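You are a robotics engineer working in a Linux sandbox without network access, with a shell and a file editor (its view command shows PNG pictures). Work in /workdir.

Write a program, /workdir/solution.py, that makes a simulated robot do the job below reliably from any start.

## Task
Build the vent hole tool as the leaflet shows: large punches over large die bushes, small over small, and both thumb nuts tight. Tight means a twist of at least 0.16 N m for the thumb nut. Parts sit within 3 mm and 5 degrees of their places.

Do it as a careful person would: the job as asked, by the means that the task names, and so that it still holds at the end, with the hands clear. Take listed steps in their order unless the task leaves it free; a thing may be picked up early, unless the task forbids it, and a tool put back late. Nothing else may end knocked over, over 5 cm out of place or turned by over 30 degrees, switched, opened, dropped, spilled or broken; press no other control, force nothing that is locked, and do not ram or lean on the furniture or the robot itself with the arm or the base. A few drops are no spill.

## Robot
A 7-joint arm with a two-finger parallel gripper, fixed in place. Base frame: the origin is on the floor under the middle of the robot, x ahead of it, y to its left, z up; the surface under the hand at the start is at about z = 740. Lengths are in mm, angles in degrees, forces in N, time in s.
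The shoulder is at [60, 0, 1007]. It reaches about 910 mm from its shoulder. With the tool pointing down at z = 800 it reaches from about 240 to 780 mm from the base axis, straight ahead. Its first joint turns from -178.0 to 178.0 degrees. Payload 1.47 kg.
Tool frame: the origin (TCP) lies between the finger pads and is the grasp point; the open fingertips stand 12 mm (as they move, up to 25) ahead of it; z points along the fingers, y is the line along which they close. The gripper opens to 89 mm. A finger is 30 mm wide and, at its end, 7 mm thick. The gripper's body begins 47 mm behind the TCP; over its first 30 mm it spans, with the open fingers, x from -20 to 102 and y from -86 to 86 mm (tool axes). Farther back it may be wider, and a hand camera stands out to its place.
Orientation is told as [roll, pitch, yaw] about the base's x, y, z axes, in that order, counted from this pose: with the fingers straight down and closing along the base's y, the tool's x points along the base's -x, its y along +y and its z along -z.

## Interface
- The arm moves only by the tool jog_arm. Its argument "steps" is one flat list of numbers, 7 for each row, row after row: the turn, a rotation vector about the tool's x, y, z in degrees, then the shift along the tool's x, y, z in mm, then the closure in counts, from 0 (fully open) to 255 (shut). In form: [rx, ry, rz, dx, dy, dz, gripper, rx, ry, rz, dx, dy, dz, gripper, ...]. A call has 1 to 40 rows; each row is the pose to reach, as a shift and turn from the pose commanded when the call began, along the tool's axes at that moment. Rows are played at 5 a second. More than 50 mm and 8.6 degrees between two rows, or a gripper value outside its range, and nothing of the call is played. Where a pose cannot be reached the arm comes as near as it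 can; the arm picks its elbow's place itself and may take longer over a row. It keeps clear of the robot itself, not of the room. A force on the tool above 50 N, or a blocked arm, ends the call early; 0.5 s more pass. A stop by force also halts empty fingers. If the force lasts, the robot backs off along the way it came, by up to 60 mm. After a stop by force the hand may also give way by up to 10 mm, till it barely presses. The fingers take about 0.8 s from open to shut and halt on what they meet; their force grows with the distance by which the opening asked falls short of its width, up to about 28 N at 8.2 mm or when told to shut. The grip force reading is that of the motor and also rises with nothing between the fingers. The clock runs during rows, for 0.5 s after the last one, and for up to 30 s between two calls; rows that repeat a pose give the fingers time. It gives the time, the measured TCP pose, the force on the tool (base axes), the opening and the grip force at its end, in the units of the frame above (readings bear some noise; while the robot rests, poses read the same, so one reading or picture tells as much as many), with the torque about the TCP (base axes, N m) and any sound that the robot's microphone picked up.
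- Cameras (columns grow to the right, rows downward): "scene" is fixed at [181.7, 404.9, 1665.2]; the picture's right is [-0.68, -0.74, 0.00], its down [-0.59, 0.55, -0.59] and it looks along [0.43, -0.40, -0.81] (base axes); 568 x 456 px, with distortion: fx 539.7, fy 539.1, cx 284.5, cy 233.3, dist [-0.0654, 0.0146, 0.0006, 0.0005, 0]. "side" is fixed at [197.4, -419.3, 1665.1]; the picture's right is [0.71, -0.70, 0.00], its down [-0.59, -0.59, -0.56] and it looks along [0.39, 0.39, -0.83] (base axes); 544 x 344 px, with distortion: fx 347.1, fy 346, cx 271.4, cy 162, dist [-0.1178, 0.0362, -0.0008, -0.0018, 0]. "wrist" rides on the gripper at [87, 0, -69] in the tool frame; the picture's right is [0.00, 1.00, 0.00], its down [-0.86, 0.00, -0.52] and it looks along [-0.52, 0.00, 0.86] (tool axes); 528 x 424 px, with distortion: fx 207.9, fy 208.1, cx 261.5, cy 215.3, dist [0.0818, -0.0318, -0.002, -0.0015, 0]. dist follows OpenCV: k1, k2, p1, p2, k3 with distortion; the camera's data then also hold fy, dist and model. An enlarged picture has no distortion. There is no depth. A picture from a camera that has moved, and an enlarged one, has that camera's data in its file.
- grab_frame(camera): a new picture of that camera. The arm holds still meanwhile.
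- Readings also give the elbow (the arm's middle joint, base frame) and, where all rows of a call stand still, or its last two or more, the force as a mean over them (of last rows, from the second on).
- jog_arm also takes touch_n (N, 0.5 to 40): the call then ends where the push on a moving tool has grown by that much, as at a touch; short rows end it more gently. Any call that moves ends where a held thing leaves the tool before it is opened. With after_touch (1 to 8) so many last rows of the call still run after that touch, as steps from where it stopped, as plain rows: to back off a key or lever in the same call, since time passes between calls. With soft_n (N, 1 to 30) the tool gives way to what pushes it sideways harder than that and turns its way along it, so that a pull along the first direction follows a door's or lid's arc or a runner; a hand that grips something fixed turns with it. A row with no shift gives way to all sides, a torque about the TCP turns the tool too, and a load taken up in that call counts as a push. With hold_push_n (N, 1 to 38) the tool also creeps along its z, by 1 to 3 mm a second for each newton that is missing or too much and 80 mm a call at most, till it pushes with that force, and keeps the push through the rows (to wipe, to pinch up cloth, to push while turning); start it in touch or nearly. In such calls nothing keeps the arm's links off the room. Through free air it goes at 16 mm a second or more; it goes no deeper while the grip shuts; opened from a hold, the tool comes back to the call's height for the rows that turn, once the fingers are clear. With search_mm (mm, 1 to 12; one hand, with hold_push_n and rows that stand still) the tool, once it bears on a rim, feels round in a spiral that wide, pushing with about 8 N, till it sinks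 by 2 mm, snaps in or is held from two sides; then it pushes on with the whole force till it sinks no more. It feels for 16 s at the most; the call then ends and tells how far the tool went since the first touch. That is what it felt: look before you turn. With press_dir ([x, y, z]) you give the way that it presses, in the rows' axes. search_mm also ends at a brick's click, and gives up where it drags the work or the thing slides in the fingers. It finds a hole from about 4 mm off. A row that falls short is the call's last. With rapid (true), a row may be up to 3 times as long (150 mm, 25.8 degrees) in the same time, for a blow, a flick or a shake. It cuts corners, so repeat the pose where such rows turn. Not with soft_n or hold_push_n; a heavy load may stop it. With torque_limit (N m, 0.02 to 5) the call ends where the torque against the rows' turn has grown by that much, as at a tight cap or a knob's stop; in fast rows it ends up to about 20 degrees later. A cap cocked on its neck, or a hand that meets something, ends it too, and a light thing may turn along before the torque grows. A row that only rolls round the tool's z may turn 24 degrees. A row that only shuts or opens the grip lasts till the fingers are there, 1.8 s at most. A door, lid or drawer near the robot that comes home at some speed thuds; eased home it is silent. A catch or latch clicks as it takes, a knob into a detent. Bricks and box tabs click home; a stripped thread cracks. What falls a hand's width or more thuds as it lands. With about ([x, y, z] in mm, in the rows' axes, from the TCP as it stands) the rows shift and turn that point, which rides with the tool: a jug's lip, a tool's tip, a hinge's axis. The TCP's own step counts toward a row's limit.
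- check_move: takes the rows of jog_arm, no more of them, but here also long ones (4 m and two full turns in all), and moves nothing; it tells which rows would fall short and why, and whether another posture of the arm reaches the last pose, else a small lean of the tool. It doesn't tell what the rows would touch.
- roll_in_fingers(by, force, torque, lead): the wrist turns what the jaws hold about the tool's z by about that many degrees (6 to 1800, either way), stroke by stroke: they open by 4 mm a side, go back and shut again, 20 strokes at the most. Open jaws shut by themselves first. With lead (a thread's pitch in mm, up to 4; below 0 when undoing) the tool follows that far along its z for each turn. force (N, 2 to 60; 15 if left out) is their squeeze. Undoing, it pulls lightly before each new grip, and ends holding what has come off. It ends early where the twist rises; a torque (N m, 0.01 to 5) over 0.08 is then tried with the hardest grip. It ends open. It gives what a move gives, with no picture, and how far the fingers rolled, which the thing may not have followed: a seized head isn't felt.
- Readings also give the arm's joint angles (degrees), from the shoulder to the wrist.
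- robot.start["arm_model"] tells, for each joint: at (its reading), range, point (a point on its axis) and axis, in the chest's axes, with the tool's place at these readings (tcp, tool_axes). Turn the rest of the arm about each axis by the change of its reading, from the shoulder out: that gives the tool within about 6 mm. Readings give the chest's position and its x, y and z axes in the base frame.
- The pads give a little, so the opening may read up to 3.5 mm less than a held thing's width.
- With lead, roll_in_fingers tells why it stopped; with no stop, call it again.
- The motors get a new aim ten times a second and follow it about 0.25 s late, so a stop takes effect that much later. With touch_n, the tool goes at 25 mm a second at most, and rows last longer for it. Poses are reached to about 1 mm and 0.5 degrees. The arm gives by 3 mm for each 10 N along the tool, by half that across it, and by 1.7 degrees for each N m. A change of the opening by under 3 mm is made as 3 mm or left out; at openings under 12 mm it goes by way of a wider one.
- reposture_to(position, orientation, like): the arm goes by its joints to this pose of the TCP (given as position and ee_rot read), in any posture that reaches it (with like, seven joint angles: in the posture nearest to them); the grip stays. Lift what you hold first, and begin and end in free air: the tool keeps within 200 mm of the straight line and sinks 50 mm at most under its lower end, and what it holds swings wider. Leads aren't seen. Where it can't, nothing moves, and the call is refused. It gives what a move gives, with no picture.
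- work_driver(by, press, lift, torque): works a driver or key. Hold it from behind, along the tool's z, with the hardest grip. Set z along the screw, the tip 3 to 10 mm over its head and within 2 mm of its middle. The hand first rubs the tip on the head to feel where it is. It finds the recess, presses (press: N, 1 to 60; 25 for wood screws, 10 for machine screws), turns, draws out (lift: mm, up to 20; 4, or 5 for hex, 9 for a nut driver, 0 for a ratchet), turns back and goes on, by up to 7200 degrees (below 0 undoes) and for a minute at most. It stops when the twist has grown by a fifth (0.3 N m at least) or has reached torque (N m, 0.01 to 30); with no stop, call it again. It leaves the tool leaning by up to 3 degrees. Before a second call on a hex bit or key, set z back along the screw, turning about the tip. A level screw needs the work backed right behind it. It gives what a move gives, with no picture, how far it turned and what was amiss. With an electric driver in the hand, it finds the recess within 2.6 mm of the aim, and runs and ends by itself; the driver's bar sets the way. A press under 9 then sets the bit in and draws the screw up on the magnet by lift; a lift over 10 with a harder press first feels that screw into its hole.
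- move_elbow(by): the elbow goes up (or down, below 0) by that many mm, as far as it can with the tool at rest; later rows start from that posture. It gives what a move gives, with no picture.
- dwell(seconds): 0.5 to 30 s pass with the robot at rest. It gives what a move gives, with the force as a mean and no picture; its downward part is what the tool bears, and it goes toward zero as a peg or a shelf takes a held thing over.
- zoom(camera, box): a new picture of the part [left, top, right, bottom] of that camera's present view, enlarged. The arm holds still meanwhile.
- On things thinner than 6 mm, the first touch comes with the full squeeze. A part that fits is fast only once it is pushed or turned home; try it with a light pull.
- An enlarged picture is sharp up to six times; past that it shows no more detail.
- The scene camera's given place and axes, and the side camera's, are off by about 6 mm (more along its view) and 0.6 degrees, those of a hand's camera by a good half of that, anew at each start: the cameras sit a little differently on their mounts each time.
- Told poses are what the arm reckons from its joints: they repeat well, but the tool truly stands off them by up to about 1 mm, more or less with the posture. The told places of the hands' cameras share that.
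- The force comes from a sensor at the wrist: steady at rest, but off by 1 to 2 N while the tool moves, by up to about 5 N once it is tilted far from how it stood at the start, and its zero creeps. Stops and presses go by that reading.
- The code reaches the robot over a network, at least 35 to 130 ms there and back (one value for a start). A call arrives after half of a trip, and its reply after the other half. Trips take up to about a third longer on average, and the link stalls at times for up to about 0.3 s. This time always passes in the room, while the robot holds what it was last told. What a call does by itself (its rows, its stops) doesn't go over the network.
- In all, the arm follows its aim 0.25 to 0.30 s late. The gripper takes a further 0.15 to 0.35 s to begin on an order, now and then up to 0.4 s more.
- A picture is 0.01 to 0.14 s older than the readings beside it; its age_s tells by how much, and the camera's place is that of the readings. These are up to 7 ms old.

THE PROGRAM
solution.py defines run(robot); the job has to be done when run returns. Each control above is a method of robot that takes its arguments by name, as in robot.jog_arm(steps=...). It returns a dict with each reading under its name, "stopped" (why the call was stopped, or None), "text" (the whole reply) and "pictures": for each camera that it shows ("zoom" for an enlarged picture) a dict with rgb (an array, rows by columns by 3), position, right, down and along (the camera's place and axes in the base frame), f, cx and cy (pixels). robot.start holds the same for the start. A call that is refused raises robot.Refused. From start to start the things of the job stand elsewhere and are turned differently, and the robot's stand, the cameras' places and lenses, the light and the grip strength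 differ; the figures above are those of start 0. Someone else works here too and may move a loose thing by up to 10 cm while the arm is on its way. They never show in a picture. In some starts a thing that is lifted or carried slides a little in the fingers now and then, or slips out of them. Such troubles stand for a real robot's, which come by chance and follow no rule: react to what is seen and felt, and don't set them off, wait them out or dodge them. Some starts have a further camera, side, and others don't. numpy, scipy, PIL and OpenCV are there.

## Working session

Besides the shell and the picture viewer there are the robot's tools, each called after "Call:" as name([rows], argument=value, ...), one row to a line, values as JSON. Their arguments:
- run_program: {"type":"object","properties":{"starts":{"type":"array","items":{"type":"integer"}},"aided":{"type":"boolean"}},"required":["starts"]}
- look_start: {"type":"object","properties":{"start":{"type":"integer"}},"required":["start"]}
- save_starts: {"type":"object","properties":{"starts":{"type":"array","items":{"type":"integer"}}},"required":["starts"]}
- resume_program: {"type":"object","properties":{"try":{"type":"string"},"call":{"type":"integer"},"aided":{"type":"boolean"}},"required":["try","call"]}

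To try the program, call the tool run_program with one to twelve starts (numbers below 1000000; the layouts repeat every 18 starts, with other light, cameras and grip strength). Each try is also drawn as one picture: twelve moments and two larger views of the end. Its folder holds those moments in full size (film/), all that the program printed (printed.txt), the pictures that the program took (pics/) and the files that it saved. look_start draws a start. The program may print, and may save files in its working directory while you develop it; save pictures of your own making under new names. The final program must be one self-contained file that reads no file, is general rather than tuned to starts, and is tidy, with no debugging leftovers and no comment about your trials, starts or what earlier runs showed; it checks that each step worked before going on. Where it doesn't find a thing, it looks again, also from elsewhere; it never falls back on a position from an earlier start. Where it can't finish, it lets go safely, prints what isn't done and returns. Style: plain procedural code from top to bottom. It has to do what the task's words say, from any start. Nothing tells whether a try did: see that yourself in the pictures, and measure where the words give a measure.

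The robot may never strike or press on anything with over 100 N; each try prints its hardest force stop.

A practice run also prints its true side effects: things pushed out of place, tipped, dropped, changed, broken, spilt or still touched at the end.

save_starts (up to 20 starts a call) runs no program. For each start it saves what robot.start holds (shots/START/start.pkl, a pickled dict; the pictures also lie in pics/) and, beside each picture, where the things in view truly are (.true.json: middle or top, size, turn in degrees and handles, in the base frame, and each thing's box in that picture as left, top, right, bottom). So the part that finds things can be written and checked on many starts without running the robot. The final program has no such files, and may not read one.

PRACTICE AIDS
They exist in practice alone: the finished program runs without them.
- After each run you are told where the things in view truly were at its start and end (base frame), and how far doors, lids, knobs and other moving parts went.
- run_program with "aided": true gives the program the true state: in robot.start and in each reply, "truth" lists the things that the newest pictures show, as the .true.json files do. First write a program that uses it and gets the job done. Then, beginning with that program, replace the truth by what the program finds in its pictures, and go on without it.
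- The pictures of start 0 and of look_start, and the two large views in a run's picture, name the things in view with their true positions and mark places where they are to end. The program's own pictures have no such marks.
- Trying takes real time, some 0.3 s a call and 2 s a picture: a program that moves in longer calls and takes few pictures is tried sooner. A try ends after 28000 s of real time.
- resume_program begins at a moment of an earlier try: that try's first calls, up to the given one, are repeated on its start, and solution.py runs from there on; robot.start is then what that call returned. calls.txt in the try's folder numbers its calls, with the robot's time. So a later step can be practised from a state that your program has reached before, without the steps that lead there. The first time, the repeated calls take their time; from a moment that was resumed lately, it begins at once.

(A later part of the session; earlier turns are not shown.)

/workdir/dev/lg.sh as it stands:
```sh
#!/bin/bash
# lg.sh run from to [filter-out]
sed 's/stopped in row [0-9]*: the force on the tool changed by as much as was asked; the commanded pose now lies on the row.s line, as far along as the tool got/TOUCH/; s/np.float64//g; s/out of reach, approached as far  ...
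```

Call:
run_program(starts=[48,49,50,51,52,53,54,55,56,57,58,59])

```text
start 48: the program ran to its end; ended at 1158 s after 567 calls; force stops 0; side effects: none; picture: runs/026_start48/film.png
truly, at the start (base frame, mm): large die bush middle [541.0, 176.0, 751.0], turned 179.0 degrees; large spring sleeve middle [498.0, -384.0, 751.0], turned 92.0 degrees; large punch middle [649.0, -121.0, 760.0], turned 112.0 degrees; small die bush middle [710.0, 28.0, 751.0], turned 78.0 degrees; small spring sleeve middle [599.0, -499.0, 751.0], turned -107.0 degrees; small punch middle [461.0, -307.0, 760.0], turned -166.0 degrees; large die bush middle [416.0, 135.0, 751.0], turned 118.0 degrees; large spring sleeve middle [757.0, -358.0, 751.0], turned -17.0 degrees; large punch middle [790.0, -246.0, 760.0], turned -178.0 degrees; small die bush middle [442.0, 44.0, 751.0], turned -11.0 degrees; small spring sleeve middle [545.0, -194.0, 751.0], turned 131.0 degrees; small punch middle [755.0, -72.0, 760.0], turned 179.0 degrees; punch guide middle [634.0, 308.0, 746.0], turned -91.0 degrees; striker bar middle [709.0, 315.0, 745.0], turned -81.0 degrees; brass spacer middle [506.0, 340.0, 747.0], turned -39.0 degrees; buffer ring middle [446.0, -79.0, 744.0], turned -70.0 degrees
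truly, at the end (base frame, mm): large die bush middle [560.0, -16.0, 761.0], turned 98.0 degrees; large spring sleeve middle [560.0, 50.0, 796.0], turned 66.0 degrees; large punch middle [560.0, -16.0, 796.0], turned 64.0 degrees; small die bush middle [560.0, -50.0, 761.0], turned 163.0 degrees; small spring sleeve middle [560.0, -50.0, 796.0], turned 1.0 degrees; small punch middle [560.0, -50.0, 796.0], turned -68.0 degrees; large die bush middle [560.0, 50.0, 761.0], turned 7.0 degrees; large spring sleeve middle [560.0, -16.0, 796.0], turned -58.0 degrees; large punch middle [560.0, 50.0, 796.0], turned 141.0 degrees; small die bush middle [560.0, 16.0, 761.0], turned -87.0 degrees; small spring sleeve middle [560.0, 16.0, 796.0], turned 63.0 degrees; small punch middle [560.0, 15.0, 796.0], turned -70.0 degrees; punch guide middle [560.0, 0.0, 782.0], turned -90.0 degrees; striker bar middle [560.0, -1.0, 822.0], turned 90.0 degrees; brass spacer middle [560.0, -84.0, 769.0], turned -78.0 degrees; buffer ring middle [560.0, 84.0, 831.0], turned -28.0 degrees
mem 333 built 20 surveys 2 t 1158.4

start 49: the program ran to its end; ended at 978 s after 442 calls; force stops 0; side effects: none; picture: runs/026_start49/film.png
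truly, at the start (base frame, mm): large die bush middle [676.0, -79.0, 751.0], turned -72.0 degrees; large spring sleeve middle [755.0, -175.0, 751.0], turned -20.0 degrees; large punch middle [621.0, 36.0, 760.0], turned 58.0 degrees; small die bush middle [366.0, -3.0, 751.0], turned -134.0 degrees; small spring sleeve middle [560.0, -196.0, 751.0], turned -136.0 degrees; small punch middle [646.0, -432.0, 760.0], turned -132.0 degrees; large die bush middle [539.0, 364.0, 751.0], turned 40.0 degrees; large spring sleeve middle [418.0, -343.0, 751.0], turned 77.0 degrees; large punch middle [386.0, -288.0, 760.0], turned -166.0 degrees; small die bush middle [505.0, 101.0, 751.0], turned -33.0 degrees; small spring sleeve middle [485.0, -213.0, 751.0], turned 33.0 degrees; small punch middle [493.0, -141.0, 760.0], turned 9.0 degrees; punch guide middle [453.0, 330.0, 746.0], turned -86.0 degrees; striker bar middle [659.0, 173.0, 745.0], turned -100.0 degrees; brass spacer middle [753.0, 147.0, 747.0], turned -25.0 degrees; buffer ring middle [668.0, 21.0, 744.0], turned -133.0 degrees
truly, at the end (base frame, mm): large die bush middle [560.0, -16.0, 761.0], turned -125.0 degrees; large spring sleeve middle [560.0, 50.0, 796.0], turned -43.0 degrees; large punch middle [560.0, 50.0, 796.0], turned -6.0 degrees; small die bush middle [560.0, -51.0, 761.0], turned -43.0 degrees; small spring sleeve middle [559.0, -51.0, 796.0], turned -47.0 degrees; small punch middle [560.0, -51.0, 796.0], turned -36.0 degrees; large die bush middle [560.0, 50.0, 761.0], turned -89.0 degrees; large spring sleeve middle [559.0, -16.0, 796.0], turned 54.0 degrees; large punch middle [560.0, -16.0, 796.0], turned 176.0 degrees; small die bush middle [560.0, 16.0, 761.0], turned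 -114.0 degrees; small spring sleeve middle [559.0, 16.0, 796.0], turned -31.0 degrees; small punch middle [560.0, 16.0, 796.0], turned -40.0 degrees; punch guide middle [560.0, 0.0, 782.0], turned -90.0 degrees; striker bar middle [560.0, -1.0, 822.0], turned 90.0 degrees; brass spacer middle [560.0, 84.0, 769.0], turned -60.0 degrees; buffer ring middle [560.0, -84.0, 831.0], turned -143.0 degrees
mem 320 built 20 surveys 1 t 977.9

start 50: the program ran to its end; ended at 1119 s after 590 calls; force stops 0; side effects: none; picture: runs/026_start50/film.png
truly, at the start (base frame, mm): large die bush middle [634.0, 79.0, 751.0], turned -4.0 degrees; large spring sleeve middle [457.0, -12.0, 751.0], turned 105.0 degrees; large punch middle [662.0, 120.0, 760.0], turned -93.0 degrees; small die bush middle [631.0, 322.0, 751.0], turned -180.0 degrees; small spring sleeve middle [612.0, 170.0, 751.0], turned 125.0 degrees; small punch middle [728.0, 93.0, 760.0], turned 33.0 degrees; large die bush middle [538.0, 366.0, 751.0], turned 5.0 degrees; large spring sleeve middle [586.0, -257.0, 751.0], turned -135.0 degrees; large punch middle [787.0, -182.0, 760.0], turned 79.0 degrees; small die bush middle [551.0, 423.0, 751.0], turned -87.0 degrees; small spring sleeve middle [633.0, 37.0, 751.0], turned 44.0 degrees; small punch middle [543.0, -171.0, 760.0], turned -163.0 degrees; punch guide middle [697.0, 520.0, 746.0], turned 46.0 degrees; striker bar middle [808.0, 370.0, 745.0], turned -171.0 degrees; brass spacer middle [486.0, -83.0, 747.0], turned 143.0 degrees; buffer ring middle [490.0, 249.0, 744.0], turned 175.0 degrees
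truly, at the end (base frame, mm): large die bush middle [561.0, 84.0, 761.0], turned 55.0 degrees; large spring sleeve middle [560.0, 83.0, 796.0], turned -140.0 degrees; large punch middle [560.0, 150.0, 796.0], turned -164.0 degrees; small die bush middle [560.0, 116.0, 761.0], turned 66.0 degrees; small spring sleeve middle [560.0, 116.0, 796.0], turned -155.0 degrees; small punch middle [560.0, 115.0, 796.0], turned 100.0 degrees; large die bush middle [561.0, 150.0, 761.0], turned -123.0 degrees; large spring sleeve middle [560.0, 151.0, 796.0], turned -176.0 degrees; large punch middle [560.0, 83.0, 796.0], turned 153.0 degrees; small die bush middle [560.0, 50.0, 761.0], turned -38.0 degrees; small spring sleeve middle [560.0, 49.0, 796.0], turned 107.0 degrees; small punch middle [560.0, 50.0, 796.0], turned -84.0 degrees; punch guide middle [560.0, 100.0, 782.0], turned -90.0 degrees; striker bar middle [560.0, 100.0, 822.0], turned -90.0 degrees; brass spacer middle [560.0, 184.0, 769.0], turned 170.0 degrees; buffer ring middle [560.0, 184.0, 831.0], turned 167.0 degrees
mem 318 built 20 surveys 4 t 1119.1

start 51: the program ran to its end; ended at 1113 s after 556 calls; force stops 0; side effects: none; picture: runs/026_start51/film.png
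truly, at the start (base frame, mm): large die bush middle [639.0, 13.0, 751.0], turned -172.0 degrees; large spring sleeve middle [615.0, -116.0, 751.0], turned -17.0 degrees; large punch middle [678.0, -50.0, 760.0], turned 172.0 degrees; small die bush middle [565.0, 340.0, 751.0], turned -25.0 degrees; small spring sleeve middle [704.0, -123.0, 751.0], turned -115.0 degrees; small punch middle [461.0, -19.0, 760.0], turned -150.0 degrees; large die bush middle [720.0, 121.0, 751.0], turned 131.0 degrees; large spring sleeve middle [530.0, -119.0, 751.0], turned -72.0 degrees; large punch middle [531.0, -357.0, 760.0], turned 21.0 degrees; small die bush middle [654.0, 315.0, 751.0], turned 71.0 degrees; small spring sleeve middle [809.0, -307.0, 751.0], turned 8.0 degrees; small punch middle [628.0, -395.0, 760.0], turned 122.0 degrees; punch guide middle [428.0, 197.0, 746.0], turned 157.0 degrees; striker bar middle [606.0, 470.0, 745.0], turned -62.0 degrees; brass spacer middle [867.0, 306.0, 747.0], turned -114.0 degrees; buffer ring middle [649.0, 219.0, 744.0], turned -25.0 degrees
truly, at the end (base frame, mm): large spring sleeve middle [560.0, -16.0, 796.0], turned -87.0 degrees; large punch middle [560.0, 50.0, 796.0], turned 117.0 degrees; small die bush middle [560.0, -50.0, 761.0], turned 31.0 degrees; small spring sleeve middle [560.0, -50.0, 796.0], turned -46.0 degrees; small punch middle [560.0, 16.0, 796.0], turned -72.0 degrees; large die bush middle [560.0, -16.0, 761.0], turned 60.0 degrees; large spring sleeve middle [560.0, 50.0, 796.0], turned -50.0 degrees; large punch middle [560.0, -16.0, 796.0], turned -2.0 degrees; small die bush middle [560.0, 16.0, 761.0], turned -57.0 degrees; small spring sleeve middle [560.0, 16.0, 796.0], turned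 -59.0 degrees; small punch middle [560.0, -50.0, 796.0], turned -143.0 degrees; punch guide middle [560.0, 0.0, 782.0], turned -90.0 degrees; striker bar middle [560.0, 0.0, 822.0], turned -90.0 degrees; brass spacer middle [560.0, -84.0, 769.0], turned -150.0 degrees; buffer ring middle [560.0, 84.0, 831.0], turned -36.0 degrees; brass spacer middle [560.0, 84.0, 769.0], turned 174.0 degrees
mem 339 built 20 surveys 2 t 1112.8

start 52: the program ran to its end; ended at 1042 s after 511 calls; force stops 0; side effects: none; picture: runs/026_start52/film.png
truly, at the start (base frame, mm): large die bush middle [758.0, 79.0, 751.0], turned 161.0 degrees; large spring sleeve middle [454.0, -464.0, 751.0], turned 11.0 degrees; large punch middle [795.0, -79.0, 760.0], turned -16.0 degrees; small die bush middle [728.0, 157.0, 751.0], turned 127.0 degrees; small spring sleeve middle [539.0, -213.0, 751.0], turned -140.0 degrees; small punch middle [544.0, 89.0, 760.0], turned 89.0 degrees; large die bush middle [489.0, 364.0, 751.0], turned -35.0 degrees; large spring sleeve middle [615.0, -214.0, 751.0], turned -168.0 degrees; large punch middle [645.0, -287.0, 760.0], turned -162.0 degrees; small die bush middle [694.0, 81.0, 751.0], turned -169.0 degrees; small spring sleeve middle [674.0, -48.0, 751.0], turned 116.0 degrees; small punch middle [431.0, -115.0, 760.0], turned 28.0 degrees; punch guide middle [662.0, 269.0, 746.0], turned -86.0 degrees; striker bar middle [805.0, 332.0, 745.0], turned 49.0 degrees; brass spacer middle [572.0, 278.0, 747.0], turned 133.0 degrees; buffer ring middle [533.0, 161.0, 744.0], turned 72.0 degrees
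truly, at the end (base frame, mm): large die bush middle [610.0, 50.0, 761.0], turned 65.0 degrees; large spring sleeve middle [610.0, -16.0, 796.0], turned -7.0 degrees; large punch middle [610.0, 50.0, 796.0], turned -69.0 degrees; large die bush middle [610.0, -16.0, 761.0], turned -131.0 degrees; large spring sleeve middle [610.0, 50.0, 796.0], turned 146.0 degrees; large punch middle [611.0, -16.0, 796.0], turned 164.0 degrees; punch guide middle [610.0, 0.0, 782.0], turned -90.0 degrees; striker bar middle [610.0, 0.0, 822.0], turned 90.0 degrees; brass spacer middle [610.0, -84.0, 769.0], turned 104.0 degrees; buffer ring middle [610.0, 84.0, 831.0], turned 60.0 degrees; brass spacer middle [610.0, 84.0, 769.0], turned -173.0 degrees; buffer ring middle [610.0, -84.0, 831.0], turned 172.0 degrees; thumb nut middle [610.0, -84.0, 844.0], turned 100.0 degrees; thumb nut middle [610.0, 84.0, 844.0], turned 163.0 degrees; leaflet middle [939.0, 0.0, 873.0], turned -90.0 degrees
mem 336 built 20 surveys 1 t 1042.3

start 53: the program ran to its end; ended at 1102 s after 553 calls; force stops 0; side effects: none; picture: runs/026_start53/film.png
truly, at the start (base frame, mm): large die bush middle [699.0, 176.0, 751.0], turned -119.0 degrees; large spring sleeve middle [728.0, 87.0, 751.0], turned 116.0 degrees; large punch middle [602.0, 59.0, 760.0], turned 4.0 degrees; small die bush middle [542.0, 336.0, 751.0], turned -4.0 degrees; small spring sleeve middle [756.0, -152.0, 751.0], turned 105.0 degrees; small punch middle [655.0, -370.0, 760.0], turned -93.0 degrees; large die bush middle [565.0, 426.0, 751.0], turned 25.0 degrees; large spring sleeve middle [506.0, -24.0, 751.0], turned -165.0 degrees; large punch middle [775.0, -318.0, 760.0], turned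 96.0 degrees; small die bush middle [376.0, 230.0, 751.0], turned 3.0 degrees; small spring sleeve middle [614.0, 133.0, 751.0], turned 76.0 degrees; small punch middle [699.0, 30.0, 760.0], turned 23.0 degrees; punch guide middle [531.0, 562.0, 746.0], turned -133.0 degrees; striker bar middle [738.0, 509.0, 745.0], turned 102.0 degrees; brass spacer middle [602.0, 329.0, 747.0], turned -168.0 degrees; buffer ring middle [723.0, 337.0, 744.0], turned -99.0 degrees
truly, at the end (base frame, mm): large die bush middle [560.0, 85.0, 761.0], turned -75.0 degrees; large spring sleeve middle [560.0, 84.0, 796.0], turned 139.0 degrees; large punch middle [560.0, 150.0, 796.0], turned -54.0 degrees; small spring sleeve middle [560.0, 116.0, 796.0], turned -161.0 degrees; small punch middle [560.0, 50.0, 796.0], turned 6.0 degrees; large die bush middle [560.0, 150.0, 761.0], turned -105.0 degrees; large spring sleeve middle [560.0, 150.0, 796.0], turned 116.0 degrees; large punch middle [560.0, 84.0, 796.0], turned -174.0 degrees; small spring sleeve middle [560.0, 50.0, 796.0], turned 130.0 degrees; small punch middle [560.0, 116.0, 796.0], turned 95.0 degrees; punch guide middle [560.0, 100.0, 782.0], turned -90.0 degrees; striker bar middle [560.0, 100.0, 822.0], turned 90.0 degrees; buffer ring middle [560.0, 16.0, 831.0], turned -127.0 degrees; brass spacer middle [560.0, 184.0, 769.0], turned 28.0 degrees; buffer ring middle [560.0, 184.0, 831.0], turned 118.0 degrees; thumb nut middle [560.0, 184.0, 844.0], turned -174.0 degrees
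mem 321 built 20 surveys 3 t 1101.9

start 54: the program ran to its end; ended at 1052 s after 515 calls; force stops 0; side effects: none; picture: runs/026_start54/film.png
truly, at the start (base frame, mm): large die bush middle [786.0, 241.0, 751.0], turned 44.0 degrees; large spring sleeve middle [774.0, -383.0, 751.0], turned 3.0 degrees; large punch middle [821.0, -255.0, 760.0], turned 44.0 degrees; small die bush middle [632.0, 170.0, 751.0], turned -53.0 degrees; small spring sleeve middle [673.0, -29.0, 751.0], turned -71.0 degrees; small punch middle [775.0, 17.0, 760.0], turned -143.0 degrees; large die bush middle [691.0, 165.0, 751.0], turned -173.0 degrees; large spring sleeve middle [480.0, -143.0, 751.0], turned 90.0 degrees; large punch middle [670.0, -294.0, 760.0], turned -79.0 degrees; small die bush middle [496.0, 174.0, 751.0], turned -178.0 degrees; small spring sleeve middle [520.0, -239.0, 751.0], turned 44.0 degrees; small punch middle [510.0, -421.0, 760.0], turned 151.0 degrees; punch guide middle [639.0, 308.0, 746.0], turned -90.0 degrees; striker bar middle [726.0, 326.0, 745.0], turned -84.0 degrees; brass spacer middle [790.0, 110.0, 747.0], turned 129.0 degrees; buffer ring middle [696.0, -119.0, 744.0], turned -151.0 degrees
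truly, at the end (base frame, mm): large die bush middle [610.0, 100.0, 761.0], turned -64.0 degrees; large spring sleeve middle [610.0, 100.0, 796.0], turned -35.0 degrees; large punch middle [610.0, 100.0, 796.0], turned 2.0 degrees; small spring sleeve middle [610.0, 0.0, 796.0], turned 157.0 degrees; small punch middle [610.0, 66.0, 796.0], turned 148.0 degrees; large die bush middle [610.0, 35.0, 761.0], turned 113.0 degrees; large spring sleeve middle [610.0, 34.0, 796.0], turned 177.0 degrees; large punch middle [610.0, 34.0, 796.0], turned 6.0 degrees; small die bush middle [610.0, 66.0, 761.0], turned 70.0 degrees; small spring sleeve middle [610.0, 66.0, 796.0], turned 159.0 degrees; small punch middle [610.0, 0.0, 796.0], turned -113.0 degrees; punch guide middle [610.0, 50.0, 782.0], turned -90.0 degrees; striker bar middle [610.0, 50.0, 822.0], turned -90.0 degrees; brass spacer middle [610.0, -34.0, 769.0], turned 116.0 degrees; buffer ring middle [610.0, -34.0, 831.0], turned -141.0 degrees; brass spacer middle [610.0, 134.0, 769.0], turned -55.0 degrees
mem 325 built 20 surveys 1 t 1052.2

start 55: the program ran to its end; ended at 979 s after 444 calls; force stops 0; side effects: none; picture: runs/026_start55/film.png
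truly, at the start (base frame, mm): large die bush middle [672.0, -47.0, 751.0], turned 34.0 degrees; large spring sleeve middle [412.0, -220.0, 751.0], turned 116.0 degrees; large punch middle [551.0, -299.0, 760.0], turned 79.0 degrees; small die bush middle [723.0, -57.0, 751.0], turned 70.0 degrees; small spring sleeve middle [486.0, -278.0, 751.0], turned 163.0 degrees; small punch middle [368.0, -463.0, 760.0], turned 154.0 degrees; large die bush middle [422.0, 377.0, 751.0], turned 160.0 degrees; large spring sleeve middle [540.0, -340.0, 751.0], turned 176.0 degrees; large punch middle [678.0, -140.0, 760.0], turned 149.0 degrees; small die bush middle [568.0, 384.0, 751.0], turned 119.0 degrees; small spring sleeve middle [617.0, -239.0, 751.0], turned 57.0 degrees; small punch middle [673.0, -194.0, 760.0], turned -33.0 degrees; punch guide middle [443.0, 182.0, 746.0], turned -157.0 degrees; striker bar middle [641.0, 187.0, 745.0], turned -85.0 degrees; brass spacer middle [755.0, -4.0, 747.0], turned -137.0 degrees; buffer ring middle [635.0, 11.0, 744.0], turned 48.0 degrees
truly, at the end (base frame, mm): large die bush middle [560.0, -66.0, 761.0], turned -29.0 degrees; large spring sleeve middle [560.0, 0.0, 796.0], turned 73.0 degrees; large punch middle [560.0, -66.0, 796.0], turned 50.0 degrees; small die bush middle [560.0, -100.0, 761.0], turned 164.0 degrees; small spring sleeve middle [560.0, -34.0, 796.0], turned -75.0 degrees; small punch middle [560.0, -100.0, 796.0], turned 157.0 degrees; large die bush middle [561.0, 0.0, 761.0], turned 23.0 degrees; large spring sleeve middle [560.0, -66.0, 796.0], turned 159.0 degrees; large punch middle [560.0, 0.0, 796.0], turned 101.0 degrees; small die bush middle [560.0, -34.0, 761.0], turned -8.0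 degrees; small spring sleeve middle [560.0, -100.0, 796.0], turned 147.0 degrees; small punch middle [560.0, -34.0, 796.0], turned -91.0 degrees; punch guide middle [560.0, -50.0, 782.0], turned -90.0 degrees; striker bar middle [560.0, -50.0, 822.0], turned -90.0 degrees; brass spacer middle [560.0, 34.0, 769.0], turned -74.0 degrees; buffer ring middle [560.0, -134.0, 831.0], turned 30.0 degrees
mem 325 built 20 surveys 1 t 978.8

start 56: the program ran to its end; ended at 1013 s after 475 calls; force stops 0; side effects: none; picture: runs/026_start56/film.png
truly, at the start (base frame, mm): large die bush middle [763.0, 277.0, 751.0], turned 41.0 degrees; large spring sleeve middle [493.0, -98.0, 751.0], turned -160.0 degrees; large punch middle [560.0, -109.0, 760.0], turned -172.0 degrees; small die bush middle [523.0, 128.0, 751.0], turned 48.0 degrees; small spring sleeve middle [431.0, -426.0, 751.0], turned -70.0 degrees; small punch middle [749.0, -262.0, 760.0], turned 119.0 degrees; large die bush middle [513.0, 169.0, 751.0], turned -53.0 degrees; large spring sleeve middle [682.0, -164.0, 751.0], turned 153.0 degrees; large punch middle [784.0, -377.0, 760.0], turned 32.0 degrees; small die bush middle [474.0, 102.0, 751.0], turned 87.0 degrees; small spring sleeve middle [477.0, -179.0, 751.0], turned -106.0 degrees; small punch middle [657.0, -321.0, 760.0], turned -130.0 degrees; punch guide middle [623.0, 219.0, 746.0], turned -93.0 degrees; striker bar middle [714.0, 70.0, 745.0], turned 101.0 degrees; brass spacer middle [658.0, -237.0, 747.0], turned -69.0 degrees; buffer ring middle [662.0, -119.0, 744.0], turned 161.0 degrees
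truly, at the end (base frame, mm): large die bush middle [610.0, -49.0, 761.0], turned -71.0 degrees; large spring sleeve middle [610.0, -50.0, 796.0], turned 138.0 degrees; large punch middle [610.0, -116.0, 796.0], turned 140.0 degrees; small die bush middle [610.0, -84.0, 761.0], turned -56.0 degrees; small spring sleeve middle [610.0, -149.0, 796.0], turned 45.0 degrees; small punch middle [610.0, -150.0, 796.0], turned 87.0 degrees; large die bush middle [610.0, -116.0, 761.0], turned -133.0 degrees; large spring sleeve middle [610.0, -116.0, 796.0], turned 95.0 degrees; large punch middle [610.0, -50.0, 796.0], turned 0.0 degrees; small die bush middle [611.0, -150.0, 761.0], turned 162.0 degrees; small spring sleeve middle [610.0, -84.0, 796.0], turned -172.0 degrees; punch guide middle [610.0, -100.0, 782.0], turned -90.0 degrees; striker bar middle [610.0, -101.0, 822.0], turned -90.0 degrees; brass spacer middle [610.0, -184.0, 769.0], turned -54.0 degrees; buffer ring middle [610.0, -184.0, 831.0], turned 165.0 degrees; brass spacer middle [610.0, -16.0, 769.0], turned 131.0 degrees
mem 326 built 20 surveys 1 t 1013.3

start 57: the program ran to its end; ended at 1443 s after 786 calls; force stops 0; side effects: none; picture: runs/026_start57/film.png
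truly, at the start (base frame, mm): large die bush middle [740.0, 177.0, 751.0], turned 74.0 degrees; large spring sleeve middle [671.0, 17.0, 751.0], turned -25.0 degrees; large punch middle [682.0, 164.0, 760.0], turned 126.0 degrees; small die bush middle [584.0, 219.0, 751.0], turned 42.0 degrees; small spring sleeve middle [490.0, -391.0, 751.0], turned -91.0 degrees; small punch middle [505.0, -170.0, 760.0], turned -133.0 degrees; large die bush middle [692.0, 111.0, 751.0], turned -81.0 degrees; large spring sleeve middle [602.0, -183.0, 751.0], turned 97.0 degrees; large punch middle [642.0, -39.0, 760.0], turned -35.0 degrees; small die bush middle [828.0, 286.0, 751.0], turned -27.0 degrees; small spring sleeve middle [620.0, -126.0, 751.0], turned 80.0 degrees; small punch middle [558.0, -148.0, 760.0], turned 104.0 degrees; punch guide middle [471.0, -25.0, 746.0], turned 109.0 degrees; striker bar middle [503.0, 272.0, 745.0], turned -79.0 degrees; brass spacer middle [670.0, 395.0, 747.0], turned 41.0 degrees; buffer ring middle [436.0, 144.0, 744.0], turned 0.0 degrees
truly, at the end (base frame, mm): large die bush middle [560.0, 50.0, 761.0], turned -31.0 degrees; large spring sleeve middle [560.0, 51.0, 796.0], turned -140.0 degrees; large punch middle [560.0, 50.0, 796.0], turned 51.0 degrees; small die bush middle [560.0, -50.0, 761.0], turned 126.0 degrees; small spring sleeve middle [560.0, 17.0, 796.0], turned -139.0 degrees; small punch middle [560.0, -50.0, 796.0], turned -52.0 degrees; large die bush middle [560.0, -16.0, 761.0], turned -158.0 degrees; large spring sleeve middle [560.0, -15.0, 796.0], turned 44.0 degrees; large punch middle [560.0, -15.0, 796.0], turned -91.0 degrees; small die bush middle [560.0, 16.0, 761.0], turned 94.0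 degrees; small spring sleeve middle [560.0, -50.0, 796.0], turned 160.0 degrees; punch guide middle [560.0, 0.0, 782.0], turned -90.0 degrees; striker bar middle [560.0, 0.0, 822.0], turned 90.0 degrees; brass spacer middle [560.0, -84.0, 769.0], turned -45.0 degrees; buffer ring middle [560.0, 84.0, 831.0], turned -14.0 degrees; brass spacer middle [560.0, 84.0, 769.0], turned 44.0 degrees
mem 336 built 20 surveys 7 t 1443.4

start 58: the program ran to its end; ended at 1060 s after 526 calls; force stops 0; side effects: none; picture: runs/026_start58/film.png
truly, at the start (base frame, mm): large die bush middle [637.0, -12.0, 751.0], turned -79.0 degrees; large spring sleeve middle [574.0, -178.0, 751.0], turned -166.0 degrees; large punch middle [466.0, 46.0, 760.0], turned -124.0 degrees; small die bush middle [488.0, 193.0, 751.0], turned -179.0 degrees; small spring sleeve middle [698.0, 60.0, 751.0], turned -19.0 degrees; small punch middle [666.0, -219.0, 760.0], turned 23.0 degrees; large die bush middle [617.0, 305.0, 751.0], turned 74.0 degrees; large spring sleeve middle [503.0, -160.0, 751.0], turned -149.0 degrees; large punch middle [745.0, -52.0, 760.0], turned 168.0 degrees; small die bush middle [447.0, 186.0, 751.0], turned -10.0 degrees; small spring sleeve middle [508.0, -281.0, 751.0], turned -95.0 degrees; small punch middle [747.0, -176.0, 760.0], turned -87.0 degrees; punch guide middle [641.0, 158.0, 746.0], turned -96.0 degrees; striker bar middle [356.0, 197.0, 745.0], turned 87.0 degrees; brass spacer middle [744.0, 109.0, 747.0], turned -9.0 degrees; buffer ring middle [725.0, 165.0, 744.0], turned -169.0 degrees
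truly, at the end (base frame, mm): large die bush middle [561.0, 50.0, 761.0], turned -165.0 degrees; large spring sleeve middle [560.0, -15.0, 796.0], turned 144.0 degrees; large punch middle [560.0, -15.0, 796.0], turned 169.0 degrees; small die bush middle [560.0, 16.0, 761.0], turned 74.0 degrees; small spring sleeve middle [560.0, 17.0, 796.0], turned -53.0 degrees; small punch middle [559.0, -50.0, 796.0], turned 103.0 degrees; large die bush middle [560.0, -16.0, 761.0], turned -15.0 degrees; large spring sleeve middle [560.0, 50.0, 796.0], turned 141.0 degrees; large punch middle [560.0, 51.0, 796.0], turned 142.0 degrees; small die bush middle [560.0, -50.0, 761.0], turned 54.0 degrees; small spring sleeve middle [559.0, -50.0, 796.0], turned 4.0 degrees; small punch middle [560.0, 17.0, 796.0], turned -117.0 degrees; punch guide middle [560.0, 0.0, 782.0], turned -90.0 degrees; striker bar middle [560.0, 0.0, 822.0], turned -90.0 degrees; brass spacer middle [560.0, -84.0, 769.0], turned -64.0 degrees; buffer ring middle [560.0, 84.0, 831.0], turned 170.0 degrees
mem 334 built 20 surveys 2 t 1059.7

start 59: the program ran to its end; ended at 1294 s after 646 calls; force stops 0; side effects: none; picture: runs/026_start59/film.png
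truly, at the start (base frame, mm): large die bush middle [696.0, -141.0, 751.0], turned -76.0 degrees; large spring sleeve middle [743.0, -340.0, 751.0], turned 141.0 degrees; large punch middle [604.0, -150.0, 760.0], turned 123.0 degrees; small die bush middle [396.0, 52.0, 751.0], turned -90.0 degrees; small spring sleeve middle [583.0, -192.0, 751.0], turned -62.0 degrees; small punch middle [654.0, -83.0, 760.0], turned 174.0 degrees; large die bush middle [486.0, -110.0, 751.0], turned -72.0 degrees; large spring sleeve middle [580.0, -553.0, 751.0], turned 142.0 degrees; large punch middle [525.0, -184.0, 760.0], turned 0.0 degrees; small die bush middle [430.0, 179.0, 751.0], turned 177.0 degrees; small spring sleeve middle [633.0, -199.0, 751.0], turned 143.0 degrees; small punch middle [440.0, -456.0, 760.0], turned 152.0 degrees; punch guide middle [581.0, 298.0, 746.0], turned 85.0 degrees; striker bar middle [699.0, 71.0, 745.0], turned -92.0 degrees; brass spacer middle [364.0, 157.0, 747.0], turned 147.0 degrees; buffer ring middle [427.0, -102.0, 744.0], turned 2.0 degrees
truly, at the end (base frame, mm): large die bush middle [560.0, -65.0, 761.0], turned -72.0 degrees; large spring sleeve middle [560.0, -65.0, 796.0], turned 100.0 degrees; large punch middle [560.0, 1.0, 796.0], turned 79.0 degrees; small die bush middle [560.0, -34.0, 761.0], turned 171.0 degrees; small spring sleeve middle [560.0, -99.0, 796.0], turned -115.0 degrees; small punch middle [560.0, -33.0, 796.0], turned 114.0 degrees; large die bush middle [560.0, 0.0, 761.0], turned -169.0 degrees; large spring sleeve middle [560.0, 1.0, 796.0], turned 116.0 degrees; large punch middle [560.0, -65.0, 796.0], turned -61.0 degrees; small die bush middle [561.0, -100.0, 761.0], turned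 -127.0 degrees; small spring sleeve middle [560.0, -33.0, 796.0], turned 72.0 degrees; small punch middle [560.0, -99.0, 796.0], turned 150.0 degrees; punch guide middle [560.0, -50.0, 782.0], turned -90.0 degrees; striker bar middle [560.0, -50.0, 822.0], turned -90.0 degrees; brass spacer middle [560.0, 34.0, 769.0], turned 121.0 degrees; buffer ring middle [560.0, -134.0, 831.0], turned 3.0 degrees
mem 330 built 20 surveys 3 t 1293.7
```

```bash
cd /workdir; cp -r src src_026; python3 - <<'EOF'
import cv2,numpy as np
ims=[]
for s in range(48,60):
    im=cv2.imread(f'runs/026_start{s}/film.png'); a=im[600:1000,71:569]; a=cv2.resize(a[90:290,130:380],None,fx=1.5,fy=1.5); cv2.putText(a,str(s),(5,20),0,0.7,(255,0,255),2); ims.append(a)
cv2.imwrite('pics/a.png',np.vstack([np.hstack(ims[i:i+4]) for i in (0,4,8)]))
EOF
for s in $(seq 48 59); do echo "== $s"; grep -E "FALL|SLID|missed|no grasp|touched|travel short|refused|stop:|sound|no fitting|drag|slide |nothing" runs/026_start$s/dbg.txt | grep -v "grasp room" | cut -c1-130; done; grep -h "roll" runs/026_start48/dbg.txt | cut -c1-260
```

```text
== 48
  73.6  SLID [-1.86]
 290.2  look large spring sleeve 219.5,345.5,740.0 y84.0 P90 s0.30 -> nothing
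 654.4  SLID [-1.17]
 679.2  SLID [-1.54]
 704.7  SLID [-0.17  2.75]
 728.0  SLID [-0.    2.77]
== 49
 516.4  SLID [-2.14]
 540.5  SLID [-0.39  2.65]
 561.4    stop: stopped in row 1: the held thing left the tool; the commanded pose is now the measured one [ 0.08 -0.05 -0.45] [0.
 570.3  SLID [-0.09  2.84]
== 50
 284.4    stop: stopped in row 13: the held thing left the tool; the commanded pose is now the measured one [-17.67 249.54  17.5 ]
 284.4    sound: None 0.0], [0.0, 1.0, -0.0001], [0.0, 0.0001, 1.0]] | heard: thud | stopped in row 13: the held thing left the to
 284.4  FALL [542.6 349.7 904.6]
 333.0  SLID [-4.92]
 385.0    stop: stopped in row 12: the held thing left the tool; the commanded pose is now the measured one [-34.83 -32.56  31.6 ]
 385.0    sound: None -0.0001], [0.0, 1.0, 0.0], [0.0001, 0.0, 1.0]] | heard: thud | stopped in row 12: the held thing left the to
 385.0  FALL [525.3  50.9 864.5]
 661.7  SLID [-2.28]
 689.3  SLID [-0.    2.63]
 711.6  SLID [-0.06  2.43]
== 51
 130.5    stop: stopped in row 5: the held thing left the tool; the commanded pose is now the measured one [0.2  0.61 0.69] [-0.1,
 130.5  FALL [653.3 314.7 809.5]
 233.7  SLID [-1.63]
 638.1  SLID [-1.26]
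 663.4  SLID [0.01 2.7 ]
 685.8  SLID [-0.15  2.6 ]
== 52
 593.7  SLID [-2.71]
 637.1  SLID [-0.    2.52]
 658.3  SLID [-0.03  2.7 ]
== 53
 308.4    stop: stopped in row 5: the held thing left the tool; the commanded pose is now the measured one [-0.03 -0.04  0.22] [-1
 308.4  FALL [727.5  86.7 803.2]
 433.7  SLID [-3.25]
 487.7  SLID [-1.12]
 561.8  no grasp
 561.8  drag 185.0 52.0 [-0.98 -0.21 -0.  ]
 626.2  SLID [-1.51]
 671.0  SLID [0.1  2.65]
 694.1  SLID [0.3  2.42]
== 54
 563.3    travel short 22.46656821885165 0.0 (array([706.  , 315.69, 899.14]), np.float64(26.043933986670456), np.float64(25.00000
 566.0    stop: out of reach [-11.54  -7.79  57.54] [-0.4, -0.6, 0.2] [26.6, 71.4, 2.3, 24.8, -5.3, 81.6, 54.0]
 566.0    travel short 0.0670201021075627 865.0 (array([714.9, 320.4, 848. ]), np.float64(-26.099999999999987), np.float64(3.80000
 634.5  SLID [-0.02  2.23]
 656.9  SLID [0.3  2.68]
== 55
 531.4  SLID [-0.16  2.72]
 562.1  SLID [-0.24  2.71]
== 56
 541.5  SLID [-1.55]
 565.5  SLID [0.11 2.26]
 589.5  SLID [-0.04  2.71]
== 57
  68.5    stop: stopped in row 5: the held thing left the tool; the commanded pose is now the measured one [ 0.2   0.26 -0.41] [-0
  68.5  FALL [584.9 219.1 808.4]
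 164.3    stop: stopped in row 5: the held thing left the tool; the commanded pose is now the measured one [-0.28  0.02  0.03] [-0
 164.3  FALL [818.4 281.7 800.7]
 329.4    stop: stopped in row 6: the held thing left the tool; the commanded pose is now the measured one [ 7.38 20.6  -8.2 ] [-0
 329.4  FALL [567.  -63.8 883.5]
 400.0    stop: stopped in row 5: the held thing left the tool; the commanded pose is now the measured one [-0.11 -0.31 -0.18] [-0
 400.0  FALL [619.9 349.6 800.8]
 454.9    stop: stopped in row 7: the arm was blocked; the commanded pose is now the measured one [ 2.4   3.67 25.67] [-0.4, -0.5,
 454.9  touched on the way down [ 2.4   3.67 30.67] [-0.4, -0.5, -2.5]
 624.9  SLID [-2.68]
 767.2    stop: stopped in row 10: the held thing left the tool; the commanded pose is now the measured one [ 53.75 -17.04  31.8 ]
 767.2  FALL [613.8  32.8 864.6]
 987.8  SLID [ -7.37 -10.57]
1016.7  SLID [0.02 2.77]
1039.5  SLID [-0.12  2.61]
== 58
 271.9    stop: stopped in row 13: the held thing left the tool; the commanded pose is now the measured one [ 6.14  5.81 32.5 ] [0
 271.9  FALL [566.  -44.6 865.2]
 383.1  SLID [-1.43]
 435.2  SLID [1.75]
 597.4  SLID [-2.23]
 623.1  SLID [0.42 2.74]
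 645.0  SLID [0.05 3.06]
== 59
 225.0  FALL [575.4 -54.6 921.7]
 258.2  look large die bush 957.5,186.5,740.0 y24.0 P90 s0.39 -> nothing
 258.2  look large die bush 948.5,122.0,740.0 y12.0 P90 s0.33 -> nothing
 268.5  look large die bush 876.5,-353.5,740.0 y156.0 P90 s0.32 -> nothing
 277.2  look large die bush 621.5,720.5,740.0 y108.0 P90 s0.45 -> nothing
 394.9  SLID [ 0.19 -1.8 ]
 851.3  SLID [-1.95]
 875.3  SLID [0.33 2.91]
 897.8  SLID [-0.46  3.27]
 842.1   roll 1060.0 7 None [560.1, -84.3, 870.2] [-0.2, 0.2, -0.1] .0, 0.0], [0.0, 0.0, 1.0]] | fingers rolled: 1060.0 | strokes: 7
 903.9   roll 900.0 6 None [560.0, -84.0, 867.7] [-0.5, 0.1, -0.3] 1.0, 0.0], [0.0, 0.0, 1.0]] | fingers rolled: 900.0 | strokes: 6
 938.6   roll 183.0 4 the twist at the wrist rose to the torque asked for [560.1, -84.1, 867.3] [-0.7, 0.7, 0.2] stopped: the twist at the wrist rose to the torque asked for
 951.0   roll 1.0 2 the twist at the wrist rose to the torque asked for [560.3, -84.1, 867.3] [-0.7, 0.6, -0.4] stopped: the twist at the wrist rose to the torque asked for
1041.1   roll 1060.0 7 None [560.3, 83.9, 868.5] [0.2, 0.3, -0.3] .0, 0.0], [0.0, 0.0, 1.0]] | fingers rolled: 1060.0 | strokes: 7
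1104.7   roll 900.0 6 None [559.8, 83.5, 865.8] [-0.6, 0.2, -0.1] 1.0, 0.0], [0.0, 0.0, 1.0]] | fingers rolled: 900.0 | strokes: 6
1139.0   roll 182.0 4 the twist at the wrist rose to the torque asked for [560.6, 84.2, 864.9] [-0.6, 0.1, -0.3] stopped: the twist at the wrist rose to the torque asked for
1151.9   roll 1.0 2 the twist at the wrist rose to the torque asked for [560.8, 84.2, 864.8] [-0.4, 0.1, -0.1] stopped: the twist at the wrist rose to the torque asked for
```

View /workdir/pics/a.png

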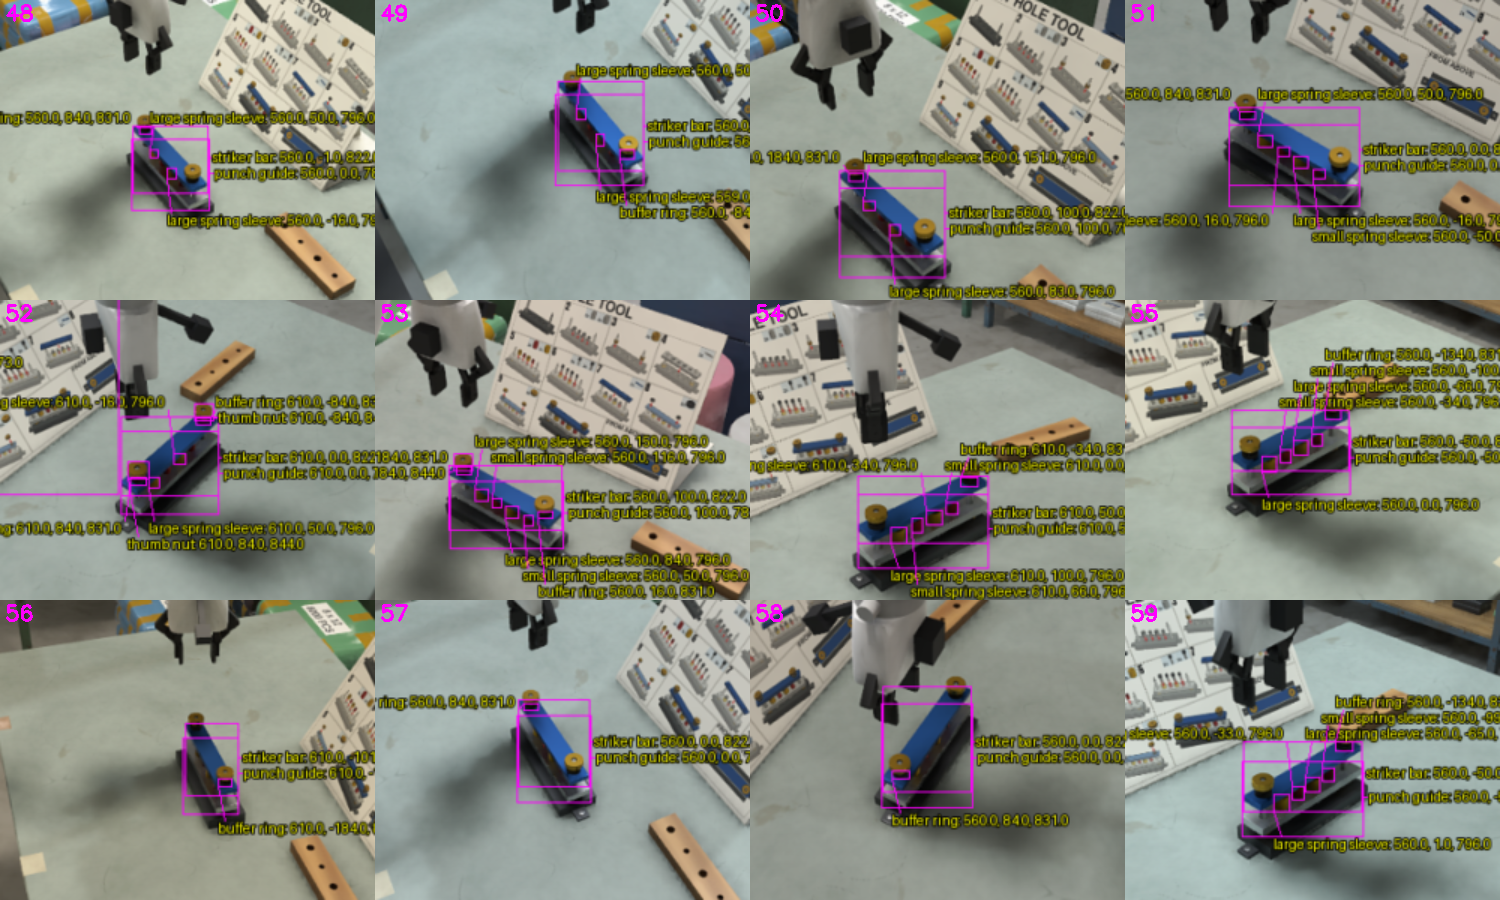

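```bash
cd /workdir; W=200 dev/lg.sh 026_start49 553 580; echo; W=330 dev/lg.sh 026_start54 558 575; echo; W=200 dev/lg.sh 026_start57 425 520 stock; echo; W=170 dev/lg.sh 026_start57 975 1000; echo;  W=200 dev/lg.sh 026_start59 195 400 stock
```

```text
 556.6  grasp room 6.0 cost 0.9 turn -142 tilt 0 slide 0 z 2.0 True
 556.6  hover [-0.18 -0.22  0.  ] yaw 0.0 s0.71
 561.4    stop: stopped in row 1: the held thing left the tool; the commanded pose is now the measured one [ 0.08 -0.05 -0.45] [0.3, 0.5, -0.7] [-27.4, 15.5, 26.2, 137.8, -13.7, 29.0, 152.2]
 561.4  taken gap 22.8 force 0.5 err [ 0.08 -0.05 -0.45]
 561.4    in hand [-0.06] s0.38
 570.3  held [0.03] s0.23 [-0.09  2.84] s0.42 gap 22.8 force 1.4
 570.3  SLID [-0.09  2.84]
 571.4  held [0.01] s0.44 [0.01 0.03] s0.44 gap 22.8 force 1.3
 572.7   lined up [0.28 0.02 2.73] yaw -82 0.0 j3 38
 574.9   down 0 [ 0.34 -0.13 -0.97] [-1.1, 0.3, 3.1]
 579.3  seated None [0.42 0.22 0.  ] s0.72
 579.3 STEP 18 thumb nut try 1 call 395

 558.0  seated None [ 0.14 -0.25  0.  ] s0.83
 558.0 STEP 15 striker bar try 1 call 388
 562.0  look striker bar 726.6,325.8,740.0 y95.9 s0.93 -> striker bar 726.7,325.4,740.0 y275.8 s0.94 ['striker bar 726.7,325.4,740.0 y95.8 s0.94']
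 563.3    travel short 22.46656821885165 0.0 (array([706.  , 315.69, 899.14]), (26.043933986670456), (25.000000000000004)) (array([726.44, 328.19, 790.46]), (275.81059609562186), -20.0)
 566.0    stop: out of reach [-11.54  -7.79  57.54] [-0.4, -0.6, 0.2] [26.6, 71.4, 2.3, 24.8, -5.3, 81.6, 54.0]
 566.0    travel short 0.0670201021075627 865.0 (array([714.9, 320.4, 848. ]), (-26.099999999999987), (3.8000000000000007)) (array([690.65, 308.53, 950.  ]), (-26.099999999999987), (3.8000000000000007))
 571.0  upright [13.9, 37.5, 15.3, 86.0, -15.6, 33.3, 9.4]

 435.3  look brass spacer 619.5,372.6,740.0 y0.0 s0.37 -> brass spacer 616.3,373.0,740.0 y0.0 s0.20 ['large spring sleeve 616.8,374.4,740.0 y0.0 s0.20']
 436.9  look brass spacer 626.0,372.5,740.0 y0.0 P90 s0.43 -> brass spacer 620.5,372.0,740.0 y92.0 P90 s0.73 ['thumb nut 622.0,372.0,740.0 y272.0 P90 s0.57']
 441.1  look brass spacer 606.2,-28.8,740.0 y0.0 s0.44 -> brass spacer 604.2,-33.9,740.0 y0.0 s0.23 ['large spring sleeve 605.6,-34.2,740.0 y0.0 s0.20']
 442.7  look brass spacer 606.5,-29.5,740.0 y168.0 P90 s0.43 -> brass spacer 607.0,-30.5,740.0 y168.0 P90 s0.64 ['large spring sleeve 605.5,-30.5,740.0 y0.0 P90 s0.59']
 442.7 STEP 4 brass spacer try 6 call 322
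 447.1  look brass spacer 620.5,372.0,740.0 y92.0 P90 s0.73 -> brass spacer 620.5,372.5,740.0 y92.0 P90 s0.73 ['thumb nut 622.0,372.5,740.0 y272.0 P90 s0.57']
 453.1  grasp room 6.0 cost 0.0 turn 60 tilt 55 slide -16 z 1.7 False
 454.9    stop: stopped in row 7: the arm was blocked; the commanded pose is now the measured one [ 2.4   3.67 25.67] [-0.4, -0.5, -2.5] [-31.0, 81.6, 69.6, 95.5, -27.1, 29.4, -71.5]
 454.9  touched on the way down [ 2.4   3.67 30.67] [-0.4, -0.5, -2.5]
 456.4 STEP 4 brass spacer try 7 call 328
 466.6  upright [-17.5, 7.7, 79.1, 105.8, -10.6, 52.0, 6.9]
 478.2 oblong rack [(670, -291, 90, 0.88), (670, -291, 270, 0.58), (670, -334, 90, 0.35), (670, -337, 270, 0.53), (670, -242, 90, 0.33), (670, -245, 270, 0.56)]
 478.2 oblong punch guide [(472, -24, 109, 0.55), (472, -25, 289, 0.72), (494, -90, 109, 0.33), (493, -87, 289, 0.4), (450, 40, 109, 0.28), (450, 38, 289, 0.34)]
 478.2 oblong striker bar [(504, 271, 101, 0.89), (504, 271, 281, 0.89), (489, 270, 270, 0.35)]
 478.2 seek brass spacer [' 608.0,-23.5,740.0 y72.0 P90 s0.38', ' 619.5,371.8,740.0 y0.0 s0.41', ' 626.0,372.5,740.0 y0.0 P90 s0.45', ' 605.4,-30.7,740.0 y0.0 s0.44']
 492.2  look brass spacer 608.0,-23.5,740.0 y72.0 P90 s0.38 -> brass spacer 607.0,-30.5,740.0 y168.0 P90 s0.65 ['large spring sleeve 605.5,-30.5,740.0 y0.0 P90 s0.58']
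 496.3  look brass spacer 619.5,371.8,740.0 y0.0 s0.41 -> brass spacer 616.1,375.1,740.0 y0.0 s0.21 ['thumb nut 614.4,368.7,740.0 y0.0 s0.20']
 497.9  look brass spacer 626.0,372.5,740.0 y0.0 P90 s0.45 -> brass spacer 620.5,372.0,740.0 y92.0 P90 s0.72 ['thumb nut 623.0,372.0,740.0 y272.0 P90 s0.57']
 497.9 STEP 4 brass spacer try 8 call 363
 500.0  look brass spacer 620.5,372.0,740.0 y92.0 P90 s0.72 -> brass spacer 620.5,372.0,740.0 y92.0 P90 s0.73 ['thumb nut 622.5,372.0,740.0 y96.0 P90 s0.56']
 505.8  grasp room 6.0 cost 0.0 turn 60 tilt 55 slide -16 z 1.7 False
 510.7  taken gap 21.9 force 19.8 err [-0.5   1.97  4.67]
 516.1  held [-0.98] s0.79 [-1.06 -0.42] s0.78 gap 21.9 force 19.7
 519.9  set down brass spacer 594.7,360.7,740.0 y304.0 s0.00 [ 0.6  -0.15 -0.15] tilt -35

 975.2  look buffer ring 815.2,-297.2,740.0 y0.0 s0.84 -> buffer ring 815.4,-297.3,740.0 y0.0 s0.90 ['large die bush 816.8,-297.6,740.0 y0.0 s0.77']
 978.8  grasp room 6.0 cost 12.0 turn 30 tilt 34 slide -13 z 3.1 False
 978.8  hover [0.59 0.4  0.  ] yaw 0.0 s0.84
 983.3  taken gap 22.4 force 1.1 err [ 0.05 -0.47  0.85]
 983.3    in hand [-0.05] s0.62
 987.8  held [-0.45] s0.68 [ -7.37 -10.57] s0.79 gap 22.4 force 1.4
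 987.8  SLID [ -7.37 -10.57]
 989.4  held [-0.37] s0.74 [-0.37 -0.01] s0.74 gap 22.4 force 1.1
 994.1  set down buffer ring 705.6,-137.2,740.0 y168.0 s0.00 [-0.5   0.21 -7.31] tilt 45
 997.8 STEP 16 buffer ring try 2 call 696

 196.0   down 3 [ 0.51 -0.58  8.21] [1.1, -0.8, 1.2]
 199.9   down 4 [ 1.87 -2.79  6.5 ] [-0.2, -1.0, 0.9]
 203.9   down 5 [ 2.8  -4.14  5.11] [0.7, -0.2, 1.6]
 207.8   down 6 [ 3.11 -5.1   4.1 ] [-0.1, -2.3, 0.9]
 211.5   down 7 [ 3.94 -5.95  2.61] [1.8, -3.5, 8.0]
 214.9   down 8 [ 4.16 -6.41  1.31] [0.5, -0.6, 1.0]
 218.8  seated None [ 2.62 -4.55  0.  ] s0.28
 221.4  seated -45.0 [ 3.2  -5.03  0.  ] s0.17
 225.0  seated 45.0 [2.4  3.65 0.  ] s0.22
 225.0  FALL [575.4 -54.6 921.7]
 225.0 STEP 1 large die bush try 2 call 167
 241.9 oblong rack [(670, -339, 90, 0.84), (670, -340, 270, 0.54), (669, -383, 90, 0.36), (670, -385, 270, 0.57), (670, -296, 90, 0.28), (670, -293, 270, 0.48)]
 241.9 oblong punch guide [(580, 298, 85, 0.52), (580, 298, 265, 0.67), (586, 365, 85, 0.34), (586, 364, 265, 0.38), (574, 231, 85, 0.36), (574, 233, 265, 0.42)]
 241.9 oblong striker bar [(698, 72, 88, 0.9), (698, 72, 268, 0.9), (714, 70, 78, 0.3)]
 241.9 seek large die bush [' 957.5,186.5,740.0 y24.0 P90 s0.39', ' 948.5,122.0,740.0 y12.0 P90 s0.33', ' 876.5,-353.5,740.0 y156.0 P90 s0.32', ' 621.5,720.5,740.0 y108.0 P90 s0.45']
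 258.2  look large die bush 957.5,186.5,740.0 y24.0 P90 s0.39 -> nothing
 258.2  look large die bush 948.5,122.0,740.0 y12.0 P90 s0.33 -> nothing
 268.5  look large die bush 876.5,-353.5,740.0 y156.0 P90 s0.32 -> nothing
 277.2  look large die bush 621.5,720.5,740.0 y108.0 P90 s0.45 -> nothing
 287.0  look large die bush 608.0,-676.0,740.0 y12.0 P90 s0.34 -> buffer ring 619.0,-679.0,740.0 y88.0 P90 s0.43 ['buffer ring 603.0,-679.0,740.0 y88.0 P90 s0.42']
 296.6  upright [117.4, -62.4, -153.9, 47.9, -31.0, 41.4, 12.2]
 307.6 anyhow 60 ['large die bush 561.6,-68.0,750.5 y-61.5 P45 s0.81']
 327.7  upright [-156.4, 15.1, 143.9, 151.2, -33.1, 9.7, 24.7]
 335.2  look large die bush 561.6,-68.0,750.5 y-61.5 P45 s0.81 -> large die bush 561.6,-68.1,750.9 y-62.2 P46 s0.70 ['small die bush 559.6,-70.6,751.4 y-56.0 P37 s0.34']
 335.2 STEP 1 large die bush try 3 call 219
 358.5  look large die bush 561.6,-68.1,750.9 y-62.2 P46 s0.70 -> large die bush 561.7,-67.6,750.9 y-62.2 P46 s0.67 ['buffer ring 563.3,-72.3,759.9 y-55.9 P51 s0.43']
 379.9  upright [-80.2, 32.4, 81.5, 113.6, -28.5, 59.2, -46.7]
 382.6  grasp room 3.5 cost 7.8 turn -55 tilt 0 slide 0 z 25.5 False
 387.2  taken gap 20.7 force 20.7 err [-0.12 -0.07  0.05]
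 394.9  held [1.33] s0.69 [ 0.19 -1.8 ] s0.80 gap 20.7 force 20.4
 394.9  SLID [ 0.19 -1.8 ]
 395.9  held [0.01] s0.80 [0.02 0.05] s0.80 gap 20.7 force 20.7
 399.7  set down large die bush 462.8,-42.3,740.0 y234.0 s0.00 [ 0.76  0.07 -0.88] tilt 48
```

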